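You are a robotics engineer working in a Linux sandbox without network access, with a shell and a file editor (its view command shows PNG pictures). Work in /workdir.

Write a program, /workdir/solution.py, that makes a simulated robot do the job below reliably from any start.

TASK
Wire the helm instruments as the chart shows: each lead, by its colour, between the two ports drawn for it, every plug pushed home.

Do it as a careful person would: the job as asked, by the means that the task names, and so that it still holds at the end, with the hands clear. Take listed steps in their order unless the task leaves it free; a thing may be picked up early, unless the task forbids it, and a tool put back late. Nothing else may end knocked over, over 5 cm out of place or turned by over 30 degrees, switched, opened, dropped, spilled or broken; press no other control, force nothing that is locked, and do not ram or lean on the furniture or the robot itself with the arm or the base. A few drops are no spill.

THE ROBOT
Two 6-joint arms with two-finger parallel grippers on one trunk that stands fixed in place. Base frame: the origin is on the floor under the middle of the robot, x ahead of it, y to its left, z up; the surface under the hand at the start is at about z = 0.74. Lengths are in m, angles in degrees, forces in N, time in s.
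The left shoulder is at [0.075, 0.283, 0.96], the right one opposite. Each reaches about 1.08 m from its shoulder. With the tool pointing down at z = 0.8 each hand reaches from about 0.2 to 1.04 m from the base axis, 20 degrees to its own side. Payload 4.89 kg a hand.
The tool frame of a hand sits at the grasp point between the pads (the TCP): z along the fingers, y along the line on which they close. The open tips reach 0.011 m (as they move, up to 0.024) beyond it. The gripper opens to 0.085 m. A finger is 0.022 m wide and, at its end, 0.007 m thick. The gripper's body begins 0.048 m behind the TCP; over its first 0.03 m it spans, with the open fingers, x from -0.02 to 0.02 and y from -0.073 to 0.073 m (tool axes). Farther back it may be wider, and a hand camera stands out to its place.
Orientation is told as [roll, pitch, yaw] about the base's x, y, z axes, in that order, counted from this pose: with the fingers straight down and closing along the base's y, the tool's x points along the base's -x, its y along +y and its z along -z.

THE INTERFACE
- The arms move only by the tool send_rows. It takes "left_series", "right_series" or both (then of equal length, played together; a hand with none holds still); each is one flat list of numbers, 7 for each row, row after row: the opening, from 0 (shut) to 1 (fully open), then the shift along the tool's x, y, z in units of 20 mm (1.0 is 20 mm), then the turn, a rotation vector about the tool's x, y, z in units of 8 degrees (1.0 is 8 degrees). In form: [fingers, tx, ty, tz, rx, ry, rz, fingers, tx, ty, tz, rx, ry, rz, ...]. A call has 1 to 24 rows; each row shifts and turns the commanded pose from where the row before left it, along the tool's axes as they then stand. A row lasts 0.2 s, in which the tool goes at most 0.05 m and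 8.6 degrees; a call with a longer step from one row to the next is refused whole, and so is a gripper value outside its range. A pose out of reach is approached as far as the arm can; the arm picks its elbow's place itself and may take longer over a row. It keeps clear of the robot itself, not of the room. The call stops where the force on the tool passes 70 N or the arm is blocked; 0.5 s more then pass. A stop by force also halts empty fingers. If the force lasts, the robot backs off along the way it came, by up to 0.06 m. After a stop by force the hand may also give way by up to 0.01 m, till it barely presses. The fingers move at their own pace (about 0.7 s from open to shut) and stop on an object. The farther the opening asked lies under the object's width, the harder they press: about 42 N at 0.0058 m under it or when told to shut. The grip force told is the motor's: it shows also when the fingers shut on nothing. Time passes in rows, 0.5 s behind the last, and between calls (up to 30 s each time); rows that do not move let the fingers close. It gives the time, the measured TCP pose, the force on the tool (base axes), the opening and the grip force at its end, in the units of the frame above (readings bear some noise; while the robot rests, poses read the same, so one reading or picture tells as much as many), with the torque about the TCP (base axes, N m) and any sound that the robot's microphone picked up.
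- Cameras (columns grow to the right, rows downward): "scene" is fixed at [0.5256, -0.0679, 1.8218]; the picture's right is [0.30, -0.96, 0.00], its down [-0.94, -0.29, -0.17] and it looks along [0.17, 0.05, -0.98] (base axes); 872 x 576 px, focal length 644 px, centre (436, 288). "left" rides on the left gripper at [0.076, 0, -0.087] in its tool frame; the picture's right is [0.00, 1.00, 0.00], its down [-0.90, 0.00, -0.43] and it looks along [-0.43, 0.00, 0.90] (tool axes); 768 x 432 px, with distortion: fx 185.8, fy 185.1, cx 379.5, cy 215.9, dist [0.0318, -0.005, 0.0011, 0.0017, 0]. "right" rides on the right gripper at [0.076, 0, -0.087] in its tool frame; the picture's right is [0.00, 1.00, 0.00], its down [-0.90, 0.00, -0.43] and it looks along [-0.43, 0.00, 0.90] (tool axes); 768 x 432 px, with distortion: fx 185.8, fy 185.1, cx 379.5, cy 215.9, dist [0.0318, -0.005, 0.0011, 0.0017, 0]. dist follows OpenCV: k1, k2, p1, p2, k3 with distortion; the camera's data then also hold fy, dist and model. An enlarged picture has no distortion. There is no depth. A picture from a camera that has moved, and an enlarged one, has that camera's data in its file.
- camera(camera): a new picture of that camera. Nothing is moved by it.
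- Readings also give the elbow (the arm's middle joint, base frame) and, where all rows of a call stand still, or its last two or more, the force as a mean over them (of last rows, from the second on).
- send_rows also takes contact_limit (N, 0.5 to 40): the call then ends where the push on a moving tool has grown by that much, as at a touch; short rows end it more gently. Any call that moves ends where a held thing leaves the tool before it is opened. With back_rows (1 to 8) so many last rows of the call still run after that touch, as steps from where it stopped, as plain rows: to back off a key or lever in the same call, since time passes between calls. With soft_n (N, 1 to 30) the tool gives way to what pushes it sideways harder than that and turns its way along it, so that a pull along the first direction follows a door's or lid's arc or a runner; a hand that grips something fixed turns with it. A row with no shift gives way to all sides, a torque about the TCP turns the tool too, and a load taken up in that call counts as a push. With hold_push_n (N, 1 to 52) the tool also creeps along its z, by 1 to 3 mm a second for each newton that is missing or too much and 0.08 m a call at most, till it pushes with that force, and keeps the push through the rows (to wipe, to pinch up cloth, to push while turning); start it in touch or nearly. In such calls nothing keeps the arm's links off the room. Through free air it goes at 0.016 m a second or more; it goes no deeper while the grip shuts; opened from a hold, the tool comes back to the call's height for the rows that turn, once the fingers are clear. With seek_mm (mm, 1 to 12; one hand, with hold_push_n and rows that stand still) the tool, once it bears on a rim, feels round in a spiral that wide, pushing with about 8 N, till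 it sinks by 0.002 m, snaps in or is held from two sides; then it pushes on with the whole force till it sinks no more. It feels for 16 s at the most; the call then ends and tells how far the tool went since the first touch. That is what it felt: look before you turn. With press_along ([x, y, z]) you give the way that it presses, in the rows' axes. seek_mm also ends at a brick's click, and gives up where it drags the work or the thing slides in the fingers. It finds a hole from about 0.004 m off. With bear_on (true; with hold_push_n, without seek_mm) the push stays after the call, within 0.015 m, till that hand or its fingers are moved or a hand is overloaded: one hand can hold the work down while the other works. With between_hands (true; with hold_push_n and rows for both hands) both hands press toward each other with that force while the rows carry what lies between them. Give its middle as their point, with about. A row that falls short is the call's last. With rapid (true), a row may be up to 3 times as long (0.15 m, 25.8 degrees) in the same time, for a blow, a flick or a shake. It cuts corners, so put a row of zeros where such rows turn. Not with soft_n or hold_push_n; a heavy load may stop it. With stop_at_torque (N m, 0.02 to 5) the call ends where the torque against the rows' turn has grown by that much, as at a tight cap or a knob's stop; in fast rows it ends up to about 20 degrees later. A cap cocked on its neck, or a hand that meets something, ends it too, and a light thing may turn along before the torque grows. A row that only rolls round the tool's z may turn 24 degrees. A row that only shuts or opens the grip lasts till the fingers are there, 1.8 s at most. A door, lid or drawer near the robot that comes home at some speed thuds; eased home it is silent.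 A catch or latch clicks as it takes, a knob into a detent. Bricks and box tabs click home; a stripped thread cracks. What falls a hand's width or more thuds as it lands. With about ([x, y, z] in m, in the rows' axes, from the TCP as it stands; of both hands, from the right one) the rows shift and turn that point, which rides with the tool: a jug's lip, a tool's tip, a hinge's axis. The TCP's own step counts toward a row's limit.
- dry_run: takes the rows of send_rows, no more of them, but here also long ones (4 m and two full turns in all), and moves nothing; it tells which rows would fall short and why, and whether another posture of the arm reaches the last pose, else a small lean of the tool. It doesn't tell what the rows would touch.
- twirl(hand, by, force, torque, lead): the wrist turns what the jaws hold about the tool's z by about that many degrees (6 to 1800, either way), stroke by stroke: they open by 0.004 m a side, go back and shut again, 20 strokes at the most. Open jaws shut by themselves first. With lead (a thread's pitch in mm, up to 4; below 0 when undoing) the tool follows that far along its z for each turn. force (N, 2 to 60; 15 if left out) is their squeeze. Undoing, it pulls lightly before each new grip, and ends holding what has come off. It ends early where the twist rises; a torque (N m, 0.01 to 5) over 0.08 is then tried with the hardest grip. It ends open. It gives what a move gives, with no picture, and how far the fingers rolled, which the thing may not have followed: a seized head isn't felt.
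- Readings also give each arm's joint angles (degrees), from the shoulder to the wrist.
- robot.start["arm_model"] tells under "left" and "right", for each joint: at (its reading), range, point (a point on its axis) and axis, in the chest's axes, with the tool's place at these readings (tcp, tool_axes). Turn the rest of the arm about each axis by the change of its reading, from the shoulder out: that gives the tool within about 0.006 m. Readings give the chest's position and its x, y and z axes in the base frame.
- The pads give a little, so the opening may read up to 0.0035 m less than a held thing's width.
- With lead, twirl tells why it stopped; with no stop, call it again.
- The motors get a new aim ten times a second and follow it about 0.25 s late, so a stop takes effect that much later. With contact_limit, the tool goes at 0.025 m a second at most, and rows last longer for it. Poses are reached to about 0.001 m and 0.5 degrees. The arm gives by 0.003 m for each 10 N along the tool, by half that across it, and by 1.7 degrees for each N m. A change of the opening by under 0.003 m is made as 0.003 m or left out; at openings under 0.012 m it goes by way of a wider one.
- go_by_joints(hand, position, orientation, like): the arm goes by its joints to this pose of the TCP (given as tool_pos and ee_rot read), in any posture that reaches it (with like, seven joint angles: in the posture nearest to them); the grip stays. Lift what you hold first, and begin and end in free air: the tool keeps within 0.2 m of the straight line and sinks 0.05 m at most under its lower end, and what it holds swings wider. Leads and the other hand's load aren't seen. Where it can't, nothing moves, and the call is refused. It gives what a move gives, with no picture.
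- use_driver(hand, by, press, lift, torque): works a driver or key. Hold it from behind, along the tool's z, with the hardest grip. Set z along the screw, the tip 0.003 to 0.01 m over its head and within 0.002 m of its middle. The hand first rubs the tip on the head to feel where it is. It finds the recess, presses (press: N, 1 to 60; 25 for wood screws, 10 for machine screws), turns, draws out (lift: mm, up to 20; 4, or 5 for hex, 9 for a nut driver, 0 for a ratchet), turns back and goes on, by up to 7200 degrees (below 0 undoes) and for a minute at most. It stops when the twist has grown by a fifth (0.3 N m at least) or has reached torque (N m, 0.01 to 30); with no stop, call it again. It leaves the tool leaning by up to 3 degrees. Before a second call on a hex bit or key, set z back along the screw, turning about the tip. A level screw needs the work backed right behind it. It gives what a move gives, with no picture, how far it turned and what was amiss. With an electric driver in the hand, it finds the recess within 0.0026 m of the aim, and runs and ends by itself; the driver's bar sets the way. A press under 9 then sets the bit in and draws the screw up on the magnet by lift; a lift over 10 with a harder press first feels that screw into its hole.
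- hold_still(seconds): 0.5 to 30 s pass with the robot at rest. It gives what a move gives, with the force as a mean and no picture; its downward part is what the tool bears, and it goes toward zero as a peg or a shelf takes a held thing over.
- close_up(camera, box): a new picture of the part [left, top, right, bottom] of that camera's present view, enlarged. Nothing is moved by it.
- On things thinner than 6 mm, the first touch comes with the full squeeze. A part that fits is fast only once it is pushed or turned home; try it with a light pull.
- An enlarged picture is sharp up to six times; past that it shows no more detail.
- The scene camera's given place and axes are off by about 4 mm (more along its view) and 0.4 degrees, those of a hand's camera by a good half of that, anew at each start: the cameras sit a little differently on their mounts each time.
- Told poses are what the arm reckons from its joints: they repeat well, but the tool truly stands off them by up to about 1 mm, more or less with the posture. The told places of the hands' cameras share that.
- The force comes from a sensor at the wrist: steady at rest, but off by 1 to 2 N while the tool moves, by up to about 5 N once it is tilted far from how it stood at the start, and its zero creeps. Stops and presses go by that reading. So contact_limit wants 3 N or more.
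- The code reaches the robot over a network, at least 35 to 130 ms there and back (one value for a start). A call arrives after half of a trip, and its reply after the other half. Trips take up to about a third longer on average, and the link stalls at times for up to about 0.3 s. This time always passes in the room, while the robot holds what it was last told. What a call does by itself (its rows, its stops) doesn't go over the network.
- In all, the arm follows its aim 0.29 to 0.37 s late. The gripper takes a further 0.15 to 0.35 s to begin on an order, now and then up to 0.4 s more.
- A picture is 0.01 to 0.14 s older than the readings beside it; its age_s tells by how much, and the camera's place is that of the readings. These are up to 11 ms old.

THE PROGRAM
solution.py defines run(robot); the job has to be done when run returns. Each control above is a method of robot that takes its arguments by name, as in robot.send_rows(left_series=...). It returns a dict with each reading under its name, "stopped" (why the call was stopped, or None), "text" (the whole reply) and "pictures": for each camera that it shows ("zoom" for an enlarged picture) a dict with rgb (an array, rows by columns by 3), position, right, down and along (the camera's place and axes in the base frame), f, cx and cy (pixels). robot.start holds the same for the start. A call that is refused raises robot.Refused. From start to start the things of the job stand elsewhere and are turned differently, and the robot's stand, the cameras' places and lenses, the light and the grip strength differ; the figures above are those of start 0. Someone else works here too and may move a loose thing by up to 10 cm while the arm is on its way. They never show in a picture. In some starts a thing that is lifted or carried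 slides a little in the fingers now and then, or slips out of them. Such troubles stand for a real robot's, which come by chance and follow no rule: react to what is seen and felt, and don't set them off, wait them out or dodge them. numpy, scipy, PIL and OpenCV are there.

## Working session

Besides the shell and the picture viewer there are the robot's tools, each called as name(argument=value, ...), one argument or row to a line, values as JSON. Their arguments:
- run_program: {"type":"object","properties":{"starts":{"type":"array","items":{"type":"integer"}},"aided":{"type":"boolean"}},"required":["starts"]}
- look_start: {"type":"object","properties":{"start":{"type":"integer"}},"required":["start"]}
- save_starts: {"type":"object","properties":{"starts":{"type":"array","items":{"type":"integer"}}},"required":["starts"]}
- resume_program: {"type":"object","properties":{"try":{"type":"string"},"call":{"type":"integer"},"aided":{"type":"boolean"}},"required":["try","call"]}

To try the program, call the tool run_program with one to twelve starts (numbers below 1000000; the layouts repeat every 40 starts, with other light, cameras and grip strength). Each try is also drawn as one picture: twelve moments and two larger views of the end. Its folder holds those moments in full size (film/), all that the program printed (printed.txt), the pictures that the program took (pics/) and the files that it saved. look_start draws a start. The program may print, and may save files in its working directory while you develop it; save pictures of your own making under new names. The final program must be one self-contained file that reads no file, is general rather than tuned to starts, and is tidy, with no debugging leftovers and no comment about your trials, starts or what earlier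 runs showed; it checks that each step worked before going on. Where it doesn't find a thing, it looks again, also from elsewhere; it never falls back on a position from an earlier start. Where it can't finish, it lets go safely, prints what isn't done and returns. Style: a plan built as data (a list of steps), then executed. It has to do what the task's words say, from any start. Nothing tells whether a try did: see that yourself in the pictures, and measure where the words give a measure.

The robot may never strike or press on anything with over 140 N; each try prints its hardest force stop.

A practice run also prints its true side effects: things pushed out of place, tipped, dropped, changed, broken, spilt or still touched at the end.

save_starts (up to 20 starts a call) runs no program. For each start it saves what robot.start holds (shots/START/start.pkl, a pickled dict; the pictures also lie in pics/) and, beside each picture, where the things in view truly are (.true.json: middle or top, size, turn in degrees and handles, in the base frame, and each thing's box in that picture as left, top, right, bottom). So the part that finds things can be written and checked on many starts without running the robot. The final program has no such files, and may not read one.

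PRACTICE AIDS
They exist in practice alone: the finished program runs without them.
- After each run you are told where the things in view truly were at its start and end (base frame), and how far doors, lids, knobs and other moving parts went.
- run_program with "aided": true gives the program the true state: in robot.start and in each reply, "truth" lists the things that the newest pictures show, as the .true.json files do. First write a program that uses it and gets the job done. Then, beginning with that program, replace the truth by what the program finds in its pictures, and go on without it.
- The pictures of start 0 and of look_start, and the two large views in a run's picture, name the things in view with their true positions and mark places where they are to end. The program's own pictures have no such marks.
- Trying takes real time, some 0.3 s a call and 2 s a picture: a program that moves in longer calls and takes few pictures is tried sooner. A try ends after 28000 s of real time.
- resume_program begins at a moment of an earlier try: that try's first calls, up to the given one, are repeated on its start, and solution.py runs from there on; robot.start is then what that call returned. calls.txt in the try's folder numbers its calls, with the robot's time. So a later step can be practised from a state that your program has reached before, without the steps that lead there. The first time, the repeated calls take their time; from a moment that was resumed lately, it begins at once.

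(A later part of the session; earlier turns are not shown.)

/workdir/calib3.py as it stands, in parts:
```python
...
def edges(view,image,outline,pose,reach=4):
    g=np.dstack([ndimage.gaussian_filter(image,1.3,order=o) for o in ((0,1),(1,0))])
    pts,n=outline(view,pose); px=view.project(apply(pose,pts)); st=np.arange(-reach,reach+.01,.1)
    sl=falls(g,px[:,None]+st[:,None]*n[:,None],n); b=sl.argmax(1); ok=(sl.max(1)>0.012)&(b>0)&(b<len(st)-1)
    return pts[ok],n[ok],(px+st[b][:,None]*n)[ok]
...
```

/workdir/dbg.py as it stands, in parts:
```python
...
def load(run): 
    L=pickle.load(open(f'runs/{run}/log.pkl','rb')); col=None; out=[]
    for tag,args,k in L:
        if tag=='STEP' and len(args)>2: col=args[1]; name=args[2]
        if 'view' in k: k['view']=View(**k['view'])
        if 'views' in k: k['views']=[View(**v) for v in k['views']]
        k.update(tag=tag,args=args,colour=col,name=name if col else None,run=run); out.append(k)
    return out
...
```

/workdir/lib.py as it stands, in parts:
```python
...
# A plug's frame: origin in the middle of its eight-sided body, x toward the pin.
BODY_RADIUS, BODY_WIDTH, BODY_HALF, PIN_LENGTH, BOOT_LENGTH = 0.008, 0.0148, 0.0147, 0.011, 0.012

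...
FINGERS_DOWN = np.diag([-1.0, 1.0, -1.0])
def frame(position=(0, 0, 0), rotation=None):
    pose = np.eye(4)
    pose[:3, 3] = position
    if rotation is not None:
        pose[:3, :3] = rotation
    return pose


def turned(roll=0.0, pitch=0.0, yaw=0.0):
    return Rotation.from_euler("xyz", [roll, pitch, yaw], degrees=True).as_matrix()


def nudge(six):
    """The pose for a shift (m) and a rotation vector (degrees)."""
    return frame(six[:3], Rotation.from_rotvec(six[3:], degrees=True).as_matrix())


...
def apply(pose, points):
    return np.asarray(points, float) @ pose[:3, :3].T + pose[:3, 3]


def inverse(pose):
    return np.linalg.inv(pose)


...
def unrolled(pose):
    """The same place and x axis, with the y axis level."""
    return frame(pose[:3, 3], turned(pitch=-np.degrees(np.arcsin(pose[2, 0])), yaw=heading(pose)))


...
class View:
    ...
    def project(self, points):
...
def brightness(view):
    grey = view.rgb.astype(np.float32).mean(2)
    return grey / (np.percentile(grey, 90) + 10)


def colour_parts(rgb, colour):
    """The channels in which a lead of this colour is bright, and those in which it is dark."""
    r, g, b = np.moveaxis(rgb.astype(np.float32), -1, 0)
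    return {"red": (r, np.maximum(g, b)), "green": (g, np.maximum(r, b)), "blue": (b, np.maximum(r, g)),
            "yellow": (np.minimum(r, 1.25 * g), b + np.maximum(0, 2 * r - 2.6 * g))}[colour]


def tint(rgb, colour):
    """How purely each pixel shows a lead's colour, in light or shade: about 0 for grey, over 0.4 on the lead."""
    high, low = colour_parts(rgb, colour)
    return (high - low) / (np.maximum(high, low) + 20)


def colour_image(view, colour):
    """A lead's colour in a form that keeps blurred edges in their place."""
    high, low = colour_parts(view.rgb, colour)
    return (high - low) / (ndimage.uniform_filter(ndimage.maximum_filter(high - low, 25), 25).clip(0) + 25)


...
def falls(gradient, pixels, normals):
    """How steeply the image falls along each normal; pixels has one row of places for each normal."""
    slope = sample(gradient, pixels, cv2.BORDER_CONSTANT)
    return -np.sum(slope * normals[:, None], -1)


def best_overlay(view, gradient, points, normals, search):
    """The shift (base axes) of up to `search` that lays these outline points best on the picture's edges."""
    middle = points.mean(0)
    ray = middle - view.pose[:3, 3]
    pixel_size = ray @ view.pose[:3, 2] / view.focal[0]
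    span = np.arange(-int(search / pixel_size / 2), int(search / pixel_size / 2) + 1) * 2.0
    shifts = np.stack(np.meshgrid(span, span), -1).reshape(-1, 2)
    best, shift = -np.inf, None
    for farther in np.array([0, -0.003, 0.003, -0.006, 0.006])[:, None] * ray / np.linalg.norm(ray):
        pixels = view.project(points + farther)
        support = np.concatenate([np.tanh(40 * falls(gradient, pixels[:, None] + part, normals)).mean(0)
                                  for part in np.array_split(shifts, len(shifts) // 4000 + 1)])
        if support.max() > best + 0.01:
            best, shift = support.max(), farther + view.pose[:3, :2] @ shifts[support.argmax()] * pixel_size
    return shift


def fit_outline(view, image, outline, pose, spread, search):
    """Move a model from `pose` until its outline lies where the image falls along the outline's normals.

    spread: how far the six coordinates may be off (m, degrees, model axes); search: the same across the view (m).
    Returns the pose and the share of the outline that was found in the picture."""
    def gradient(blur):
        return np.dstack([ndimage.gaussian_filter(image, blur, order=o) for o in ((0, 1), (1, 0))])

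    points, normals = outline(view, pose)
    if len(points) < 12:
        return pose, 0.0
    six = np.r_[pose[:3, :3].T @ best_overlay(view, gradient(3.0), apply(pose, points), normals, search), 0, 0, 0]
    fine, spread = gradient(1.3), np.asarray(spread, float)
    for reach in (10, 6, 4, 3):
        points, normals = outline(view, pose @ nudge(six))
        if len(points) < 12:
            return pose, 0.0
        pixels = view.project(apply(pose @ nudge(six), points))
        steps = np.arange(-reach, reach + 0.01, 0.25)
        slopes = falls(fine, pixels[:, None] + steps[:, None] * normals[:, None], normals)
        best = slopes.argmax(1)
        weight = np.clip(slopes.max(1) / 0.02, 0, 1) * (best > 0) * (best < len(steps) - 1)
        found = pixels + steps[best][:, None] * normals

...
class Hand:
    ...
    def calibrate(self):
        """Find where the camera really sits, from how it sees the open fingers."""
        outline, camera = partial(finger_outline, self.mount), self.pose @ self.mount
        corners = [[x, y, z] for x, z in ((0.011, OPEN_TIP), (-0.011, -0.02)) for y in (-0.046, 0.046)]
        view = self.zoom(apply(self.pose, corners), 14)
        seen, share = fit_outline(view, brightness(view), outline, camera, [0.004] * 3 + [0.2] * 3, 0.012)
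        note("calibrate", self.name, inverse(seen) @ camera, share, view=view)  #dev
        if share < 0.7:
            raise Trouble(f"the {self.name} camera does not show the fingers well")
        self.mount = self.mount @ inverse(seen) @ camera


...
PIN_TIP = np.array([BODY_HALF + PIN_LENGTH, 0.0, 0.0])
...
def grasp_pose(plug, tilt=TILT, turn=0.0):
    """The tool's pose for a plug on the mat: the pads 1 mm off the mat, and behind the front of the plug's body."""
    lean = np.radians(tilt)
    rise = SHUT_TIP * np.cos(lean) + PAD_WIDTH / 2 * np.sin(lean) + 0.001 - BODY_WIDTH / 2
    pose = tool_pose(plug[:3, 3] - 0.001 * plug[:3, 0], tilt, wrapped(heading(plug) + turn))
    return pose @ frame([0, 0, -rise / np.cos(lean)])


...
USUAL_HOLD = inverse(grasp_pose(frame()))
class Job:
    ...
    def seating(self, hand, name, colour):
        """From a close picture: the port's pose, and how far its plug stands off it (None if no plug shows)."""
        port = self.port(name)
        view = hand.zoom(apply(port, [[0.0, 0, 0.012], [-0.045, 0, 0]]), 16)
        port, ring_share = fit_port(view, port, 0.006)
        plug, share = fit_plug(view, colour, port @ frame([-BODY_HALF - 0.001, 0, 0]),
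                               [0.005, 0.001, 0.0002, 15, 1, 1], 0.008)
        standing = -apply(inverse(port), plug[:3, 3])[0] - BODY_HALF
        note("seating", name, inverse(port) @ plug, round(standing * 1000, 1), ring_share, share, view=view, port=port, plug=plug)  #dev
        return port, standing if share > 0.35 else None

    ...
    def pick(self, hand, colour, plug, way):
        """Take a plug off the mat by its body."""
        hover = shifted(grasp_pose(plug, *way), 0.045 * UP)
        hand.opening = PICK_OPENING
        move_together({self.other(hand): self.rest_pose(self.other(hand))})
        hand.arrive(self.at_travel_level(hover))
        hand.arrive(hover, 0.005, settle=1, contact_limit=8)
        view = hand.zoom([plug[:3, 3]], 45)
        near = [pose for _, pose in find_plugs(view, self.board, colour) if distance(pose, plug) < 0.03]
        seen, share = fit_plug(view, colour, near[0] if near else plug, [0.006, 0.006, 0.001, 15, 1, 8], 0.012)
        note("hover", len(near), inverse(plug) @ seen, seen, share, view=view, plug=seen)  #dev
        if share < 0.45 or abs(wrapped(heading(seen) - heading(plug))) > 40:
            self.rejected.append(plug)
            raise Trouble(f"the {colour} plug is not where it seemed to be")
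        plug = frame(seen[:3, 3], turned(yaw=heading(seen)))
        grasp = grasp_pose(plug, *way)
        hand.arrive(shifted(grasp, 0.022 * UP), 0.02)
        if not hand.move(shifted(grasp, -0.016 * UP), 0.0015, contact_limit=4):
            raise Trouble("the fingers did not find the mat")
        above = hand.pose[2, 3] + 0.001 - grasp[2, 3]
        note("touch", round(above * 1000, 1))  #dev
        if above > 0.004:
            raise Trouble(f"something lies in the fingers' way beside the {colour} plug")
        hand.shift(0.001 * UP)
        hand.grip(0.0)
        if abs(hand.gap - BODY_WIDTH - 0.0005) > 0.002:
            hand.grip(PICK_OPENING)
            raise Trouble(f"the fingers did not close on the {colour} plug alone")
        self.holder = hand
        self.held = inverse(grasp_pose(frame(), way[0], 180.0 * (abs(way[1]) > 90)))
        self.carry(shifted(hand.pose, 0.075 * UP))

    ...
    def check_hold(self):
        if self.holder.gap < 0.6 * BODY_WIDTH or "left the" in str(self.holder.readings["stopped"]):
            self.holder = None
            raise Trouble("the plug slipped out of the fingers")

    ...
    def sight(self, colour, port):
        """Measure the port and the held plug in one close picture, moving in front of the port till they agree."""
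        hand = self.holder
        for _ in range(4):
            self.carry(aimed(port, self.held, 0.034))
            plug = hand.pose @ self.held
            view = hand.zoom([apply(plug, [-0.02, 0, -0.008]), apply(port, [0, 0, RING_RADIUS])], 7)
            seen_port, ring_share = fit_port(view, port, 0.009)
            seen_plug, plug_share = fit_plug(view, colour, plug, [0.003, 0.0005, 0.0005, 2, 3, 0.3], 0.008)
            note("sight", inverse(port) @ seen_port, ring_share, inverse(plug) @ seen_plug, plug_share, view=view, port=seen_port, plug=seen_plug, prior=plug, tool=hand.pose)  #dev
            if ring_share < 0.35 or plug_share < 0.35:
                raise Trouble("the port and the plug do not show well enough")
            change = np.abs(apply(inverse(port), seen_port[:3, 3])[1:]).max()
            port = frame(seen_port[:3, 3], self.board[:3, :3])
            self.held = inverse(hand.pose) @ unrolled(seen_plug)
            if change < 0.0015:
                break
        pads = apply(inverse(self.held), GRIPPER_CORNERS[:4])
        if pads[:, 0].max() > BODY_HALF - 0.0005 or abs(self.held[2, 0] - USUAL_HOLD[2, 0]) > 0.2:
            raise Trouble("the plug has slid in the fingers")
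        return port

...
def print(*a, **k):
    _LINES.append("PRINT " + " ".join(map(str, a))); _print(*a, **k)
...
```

View /workdir/tmp/a.png

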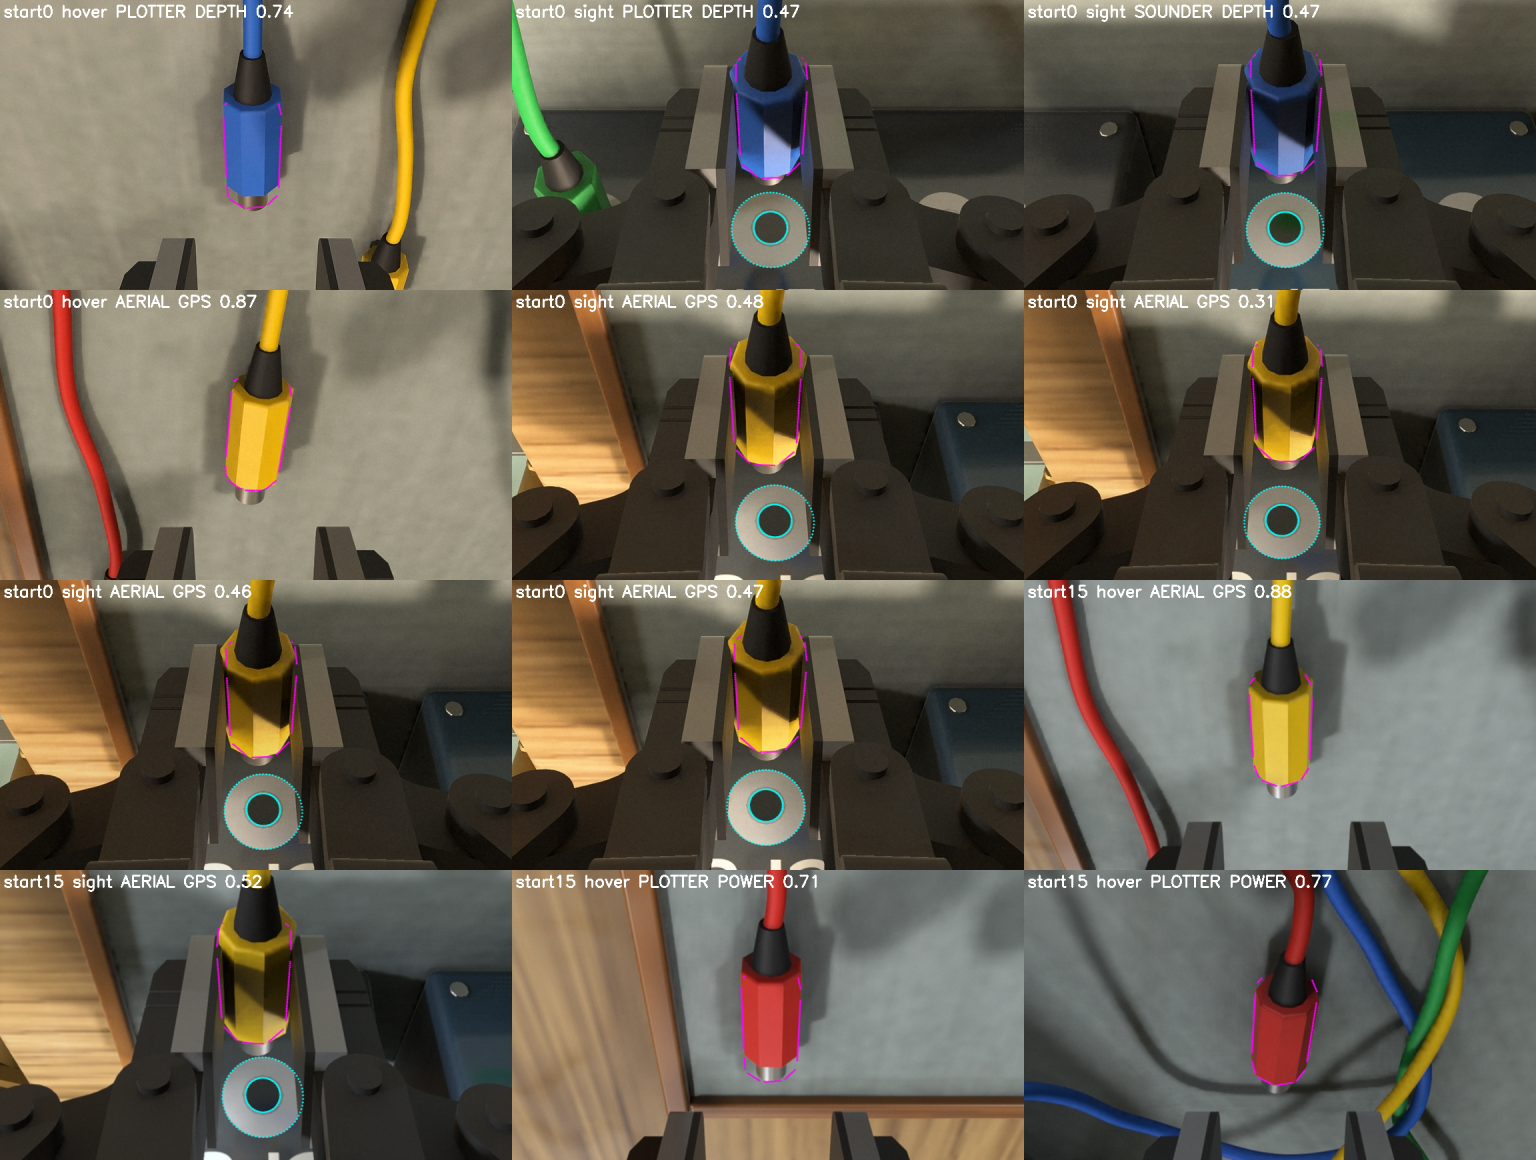

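```bash
cd /workdir && python3 - <<'E'
s=open('src/c_fit.py').read()
old=s[s.index('def best_overlay'):]
new='''def best_overlay(view, gradient, points, normals, search):
    """The shift across the view, of up to `search`, that lays these outline points best on the picture's edges."""
    pixel_size = apply(inverse(view.pose), points.mean(0))[2] / view.focal[0]
    span = np.arange(-int(search / pixel_size / 2), int(search / pixel_size / 2) + 1) * 2.0
    shifts, pixels = np.stack(np.meshgrid(span, span), -1).reshape(-1, 2), view.project(points)
    support = np.concatenate([np.tanh(40 * falls(gradient, pixels[:, None] + part, normals)).mean(0)
                              for part in np.array_split(shifts, len(shifts) // 4000 + 1)])
    return view.pose[:3, :2] @ shifts[support.argmax()] * pixel_size


def follow_edges(view, gradient, outline, pose, six, spread, reach):
    """Improve `six`, the model's offset from `pose`, by the edges within `reach` pixels of its outline."""
    points, normals = outline(view, pose @ nudge(six))
    pixels, steps = view.project(apply(pose @ nudge(six), points)), np.arange(-reach, reach + 0.01, 0.25)
    slopes = falls(gradient, pixels[:, None] + steps[:, None] * normals[:, None], normals)
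    best = slopes.argmax(1)
    weight = np.clip(slopes.max(1) / 0.02, 0, 1) * (best > 0) * (best < len(steps) - 1)
    found, soft = pixels + steps[best][:, None] * normals, reach / 4

    def misses(value):
        return np.sum((view.project(apply(pose @ nudge(value), points)) - found) * normals, 1)

    def residuals(scaled):
        miss = misses(six + scaled * spread)
        return np.r_[weight * soft * np.sign(miss) * np.sqrt(np.log1p((miss / soft) ** 2)), 2 * (six / spread + scaled)]

    better = six + spread * least_squares(residuals, np.zeros(6), max_nfev=25).x
    return better, float(np.mean(np.exp(-(misses(better) / 2) ** 2) * (weight > 0.4)))


def fit_outline(view, image, outline, guesses, spread, search):
    """Move a model from each guessed pose until its outline lies where the image falls along the outline's normals.

    spread: how far the six coordinates may be off (m, degrees, model axes); search: the same across the view (m).
    Returns the best pose and the share of its outline that was found in the picture."""
    coarse, fine = (np.dstack([ndimage.gaussian_filter(image, blur, order=order) for order in ((0, 1), (1, 0))])
                    for blur in (3.0, 1.3))
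    fits = []
    for pose in guesses:
        six = np.zeros(6)
        for reaches in ((10, 6), (8, 5, 4, 3)):
            points, normals = outline(view, pose @ nudge(six))
            six[:3] += pose[:3, :3].T @ best_overlay(view, coarse, apply(pose @ nudge(six), points), normals, search)
            for reach in reaches:
                six, share = follow_edges(view, fine, outline, pose, six, np.array(spread), reach)
        fits.append((pose @ nudge(six), share))
    return max(fits, key=lambda fit: fit[1])


def fit_plug(view, colour, pose, spread, search):
    """Fit a plug that may have rolled about its axis. spread: along x, y, z, then in pitch and yaw."""
    guesses = [pose @ frame(rotation=turned(roll)) for roll in (0, -11, 11, 22)]
    spread = [*spread[:3], 8, *spread[3:]]
    plug, share = fit_outline(view, colour_image(view, colour), plug_outline, guesses, spread, search)
    return unrolled(plug), share


def fit_port(view, pose, search):
    return fit_outline(view, brightness(view), ring_outline, [pose], [0.004, 0.004, 0.004, 0.01, 0.3, 0.3], search)


'''
s=s.replace(old,new)
open('src/c_fit.py','w').write(s)
s=open('src/e_hand.py').read()
s=s.replace("""        seen, share = fit_outline(view, brightness(view), outline, camera, [0.004] * 3 + [0.2] * 3, 0.012)""","""        guesses = [camera @ frame([0, 0, farther]) for farther in (0, -0.004, 0.004)]
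        seen, share = fit_outline(view, brightness(view), outline, guesses, [0.005] * 3 + [0.2] * 3, 0.012)""")
open('src/e_hand.py','w').write(s)
s=open('src/f_job.py').read()
s=s.replace("[0.005, 0.001, 0.0002, 15, 1, 1]","[0.005, 0.001, 0.0002, 1, 1]").replace("[0.006, 0.006, 0.001, 15, 1, 8]","[0.006, 0.006, 0.001, 1, 8]").replace("[0.003, 0.0005, 0.0005, 2, 3, 0.3]","[0.003, 0.0005, 0.0005, 3, 0.3]")
s=s.replace("+ 0.001 - BODY_WIDTH / 2","+ 0.001 - BODY_RADIUS").replace("abs(hand.gap - BODY_WIDTH - 0.0005) > 0.002","abs(hand.gap - 2 * BODY_RADIUS) > 0.002").replace("0.6 * BODY_WIDTH","BODY_RADIUS")
s=s.replace("unrolled(seen_plug)","seen_plug")
open('src/f_job.py','w').write(s)
s=open('src/a_const.py').read()
s=s.replace("BODY_RADIUS, BODY_WIDTH, BODY_HALF, PIN_LENGTH, BOOT_LENGTH = 0.008, 0.0148,","BODY_RADIUS, BODY_HALF, PIN_LENGTH, BOOT_LENGTH = 0.008,")
open('src/a_const.py','w').write(s)
E
python3 build.py
cat > ev_held.py <<'E'
from dbg import *
import lib,re,sys,ast
def cases(runs):
    out=[]
    for r in runs:
        L=load(r); T=open(f'runs/{r}/trace.txt').read().split('\n'); rel=[]
        for i,l in enumerate(T):
            if l.startswith('seating') and ' n5 ' in T[i-1]:
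                p,o=[ast.literal_eval(x) for x in re.findall(r'\[[-0-9., ]+\]',T[i-2])[:2]]; rel.append(frame(p,turned(*o)@FINGERS_DOWN))
        k=0
        for e in L:
            if e['tag']=='sight': last=e
            if e['tag']=='push': pushed=True
            if e['tag']=='seating' and k<len(rel): last['true']=inverse(rel[k])@last['port']@frame([-BODY_HALF,0,0]); k+=1; out.append(last)
    return out
def lin(view,colour):
    high,low=colour_parts(view.rgb,colour)
    return (high-low)/(ndimage.uniform_filter(ndimage.maximum_filter(high-low,25),25).clip(0)+25)
def tn(view,colour): return tint(view.rgb,colour)
def mix(view,colour): return lin(view,colour)*.5+tn(view,colour)*.8
def sq(view,colour): return np.sqrt(lin(view,colour).clip(0)+0.03)
if __name__=='__main__':
  C=cases(sys.argv[1:])
  for name,f in (('lin',lin),('tint',tn),('mix',mix),('sq',sq)):
    lib.colour_image=f; R=[]
    for e in C:
        q,s=fit_plug(e['view'],e['colour'],e['tool']@USUAL_HOLD,[0.003,0.0005,0.0005,3,0.3],0.008)
        h=inverse(e['tool'])@q; tip=apply(inverse(e['true'])@h,PIN_TIP)-PIN_TIP
        R.append([*(tip*1000),s,*six(inverse(USUAL_HOLD)@h)[[0,1,2,4]],*six(inverse(USUAL_HOLD)@e['true'])[[0,1,2]]])
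    R=np.array(R); print(name,'mean',R.mean(0).round(2),'sd',R.std(0).round(2))
    if name in('lin','mix'): print(R.round(1))
E
python3 ev_held.py 008_start0 008_start15
```

```text
lin mean [ 1.65  0.1  -0.62  0.66  0.03  0.02  0.1  -0.23 -1.63 -0.09  0.31] sd [0.95 0.4  0.79 0.06 1.23 0.05 0.13 1.76 1.06 0.41 0.49]
[[ 1.2  0.1 -0.4  0.8 -0.3 -0.   0.2  0.1 -1.5 -0.2  0.2]
 [ 1.4  0.8 -0.4  0.7  0.8  0.   0.2 -0.4 -0.6 -0.7  0.1]
 [ 2.3  0.6 -1.5  0.6  1.   0.   0.   0.4 -1.4 -0.6  0.4]
 [ 3.   0.5 -2.4  0.6  0.3  0.   0.2  0.2 -2.8 -0.4  1. ]
 [ 1.   0.3 -0.2  0.7  0.8  0.1  0.2 -0.9 -0.2 -0.2 -0.1]
 [ 1.2 -0.1  0.2  0.6  0.8  0.   0.3 -0.2 -0.4  0.2  0.9]
 [ 1.5  0.  -0.9  0.7  0.8 -0.   0.  -0.  -0.7 -0.1  0.5]
 [ 1.6  0.1 -0.6  0.7  0.5 -0.  -0.1 -0.  -1.1 -0.1 -0. ]
 [ 2.1  0.7 -0.2  0.7 -1.9 -0.   0.2  0.3 -4.  -0.9  0. ]
 [ 1.4 -0.5 -0.2  0.7  0.2  0.   0.2 -0.2 -1.2  0.6 -0. ]
 [ 0.5  0.1 -0.1  0.7 -1.7 -0.   0.2  0.4 -2.2 -0.  -0.1]
 [ 1.5 -0.4 -0.3  0.7 -1.1 -0.   0.2  0.3 -2.5  0.3  0.2]
 [ 1.3 -0.3 -0.6  0.7 -0.   0.  -0.  -1.3 -1.4  0.1  0.1]
 [ 0.1 -0.3  0.8  0.5 -2.8 -0.  -0.  -3.8 -2.9  0.2 -0.3]
 [ 4.3  0.3 -2.2  0.6  1.7  0.2 -0.2  4.7 -2.5 -0.2  1.7]
 [ 1.9 -0.4 -0.9  0.7  1.3 -0.   0.2 -3.1 -0.6  0.5  0.5]]
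tint mean [ 1.63  0.09 -0.22  0.65 -0.   -0.    0.19 -0.93 -1.63 -0.09  0.31] sd [1.   0.42 0.77 0.08 1.22 0.06 0.16 1.63 1.06 0.41 0.49]
mix mean [ 1.58  0.11 -0.4   0.67 -0.06  0.01  0.2  -0.5  -1.63 -0.09  0.31] sd [0.97 0.4  0.76 0.06 1.21 0.05 0.13 1.66 1.06 0.41 0.49]
[[ 1.   0.2 -0.1  0.7 -0.5  0.   0.4  0.  -1.5 -0.2  0.2]
 [ 1.3  0.8 -0.2  0.7  0.8  0.   0.3 -0.7 -0.6 -0.7  0.1]
 [ 2.2  0.5 -1.3  0.6  0.9  0.   0.1  0.1 -1.4 -0.6  0.4]
 [ 3.   0.6 -2.2  0.6  0.2  0.1  0.2 -0.2 -2.8 -0.4  1. ]
 [ 0.8  0.4  0.1  0.7  0.6  0.1  0.4 -1.2 -0.2 -0.2 -0.1]
 [ 1.3 -0.1  0.4  0.6  1.   0.   0.2 -0.8 -0.4  0.2  0.9]
 [ 1.4  0.1 -0.5  0.7  0.7 -0.   0.2 -0.6 -0.7 -0.1  0.5]
 [ 1.4  0.1 -0.5  0.7  0.3 -0.   0.1  0.  -1.1 -0.1 -0. ]
 [ 2.2  0.7 -0.1  0.7 -1.8 -0.   0.2 -0.  -4.  -0.9  0. ]
 [ 1.5 -0.5 -0.1  0.7  0.3  0.   0.2 -0.4 -1.2  0.6 -0. ]
 [ 0.4  0.   0.1  0.7 -1.8 -0.   0.3  0.2 -2.2 -0.  -0.1]
 [ 1.4 -0.4 -0.2  0.7 -1.1 -0.   0.2 -0.  -2.5  0.3  0.2]
 [ 1.1 -0.2 -0.3  0.7 -0.2  0.   0.1 -1.6 -1.4  0.1  0.1]
 [ 0.  -0.4  0.9  0.5 -2.9 -0.   0.  -3.8 -2.9  0.2 -0.3]
 [ 4.2  0.2 -1.8  0.6  1.6  0.1 -0.1  4.2 -2.5 -0.2  1.7]
 [ 1.7 -0.4 -0.7  0.7  1.1 -0.   0.3 -3.2 -0.6  0.5  0.5]]
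sq mean [ 1.46  0.09 -0.39  0.65 -0.17  0.02  0.23 -0.47 -1.63 -0.09  0.31] sd [1.03 0.4  0.85 0.05 1.28 0.05 0.18 1.7  1.06 0.41 0.49]
```

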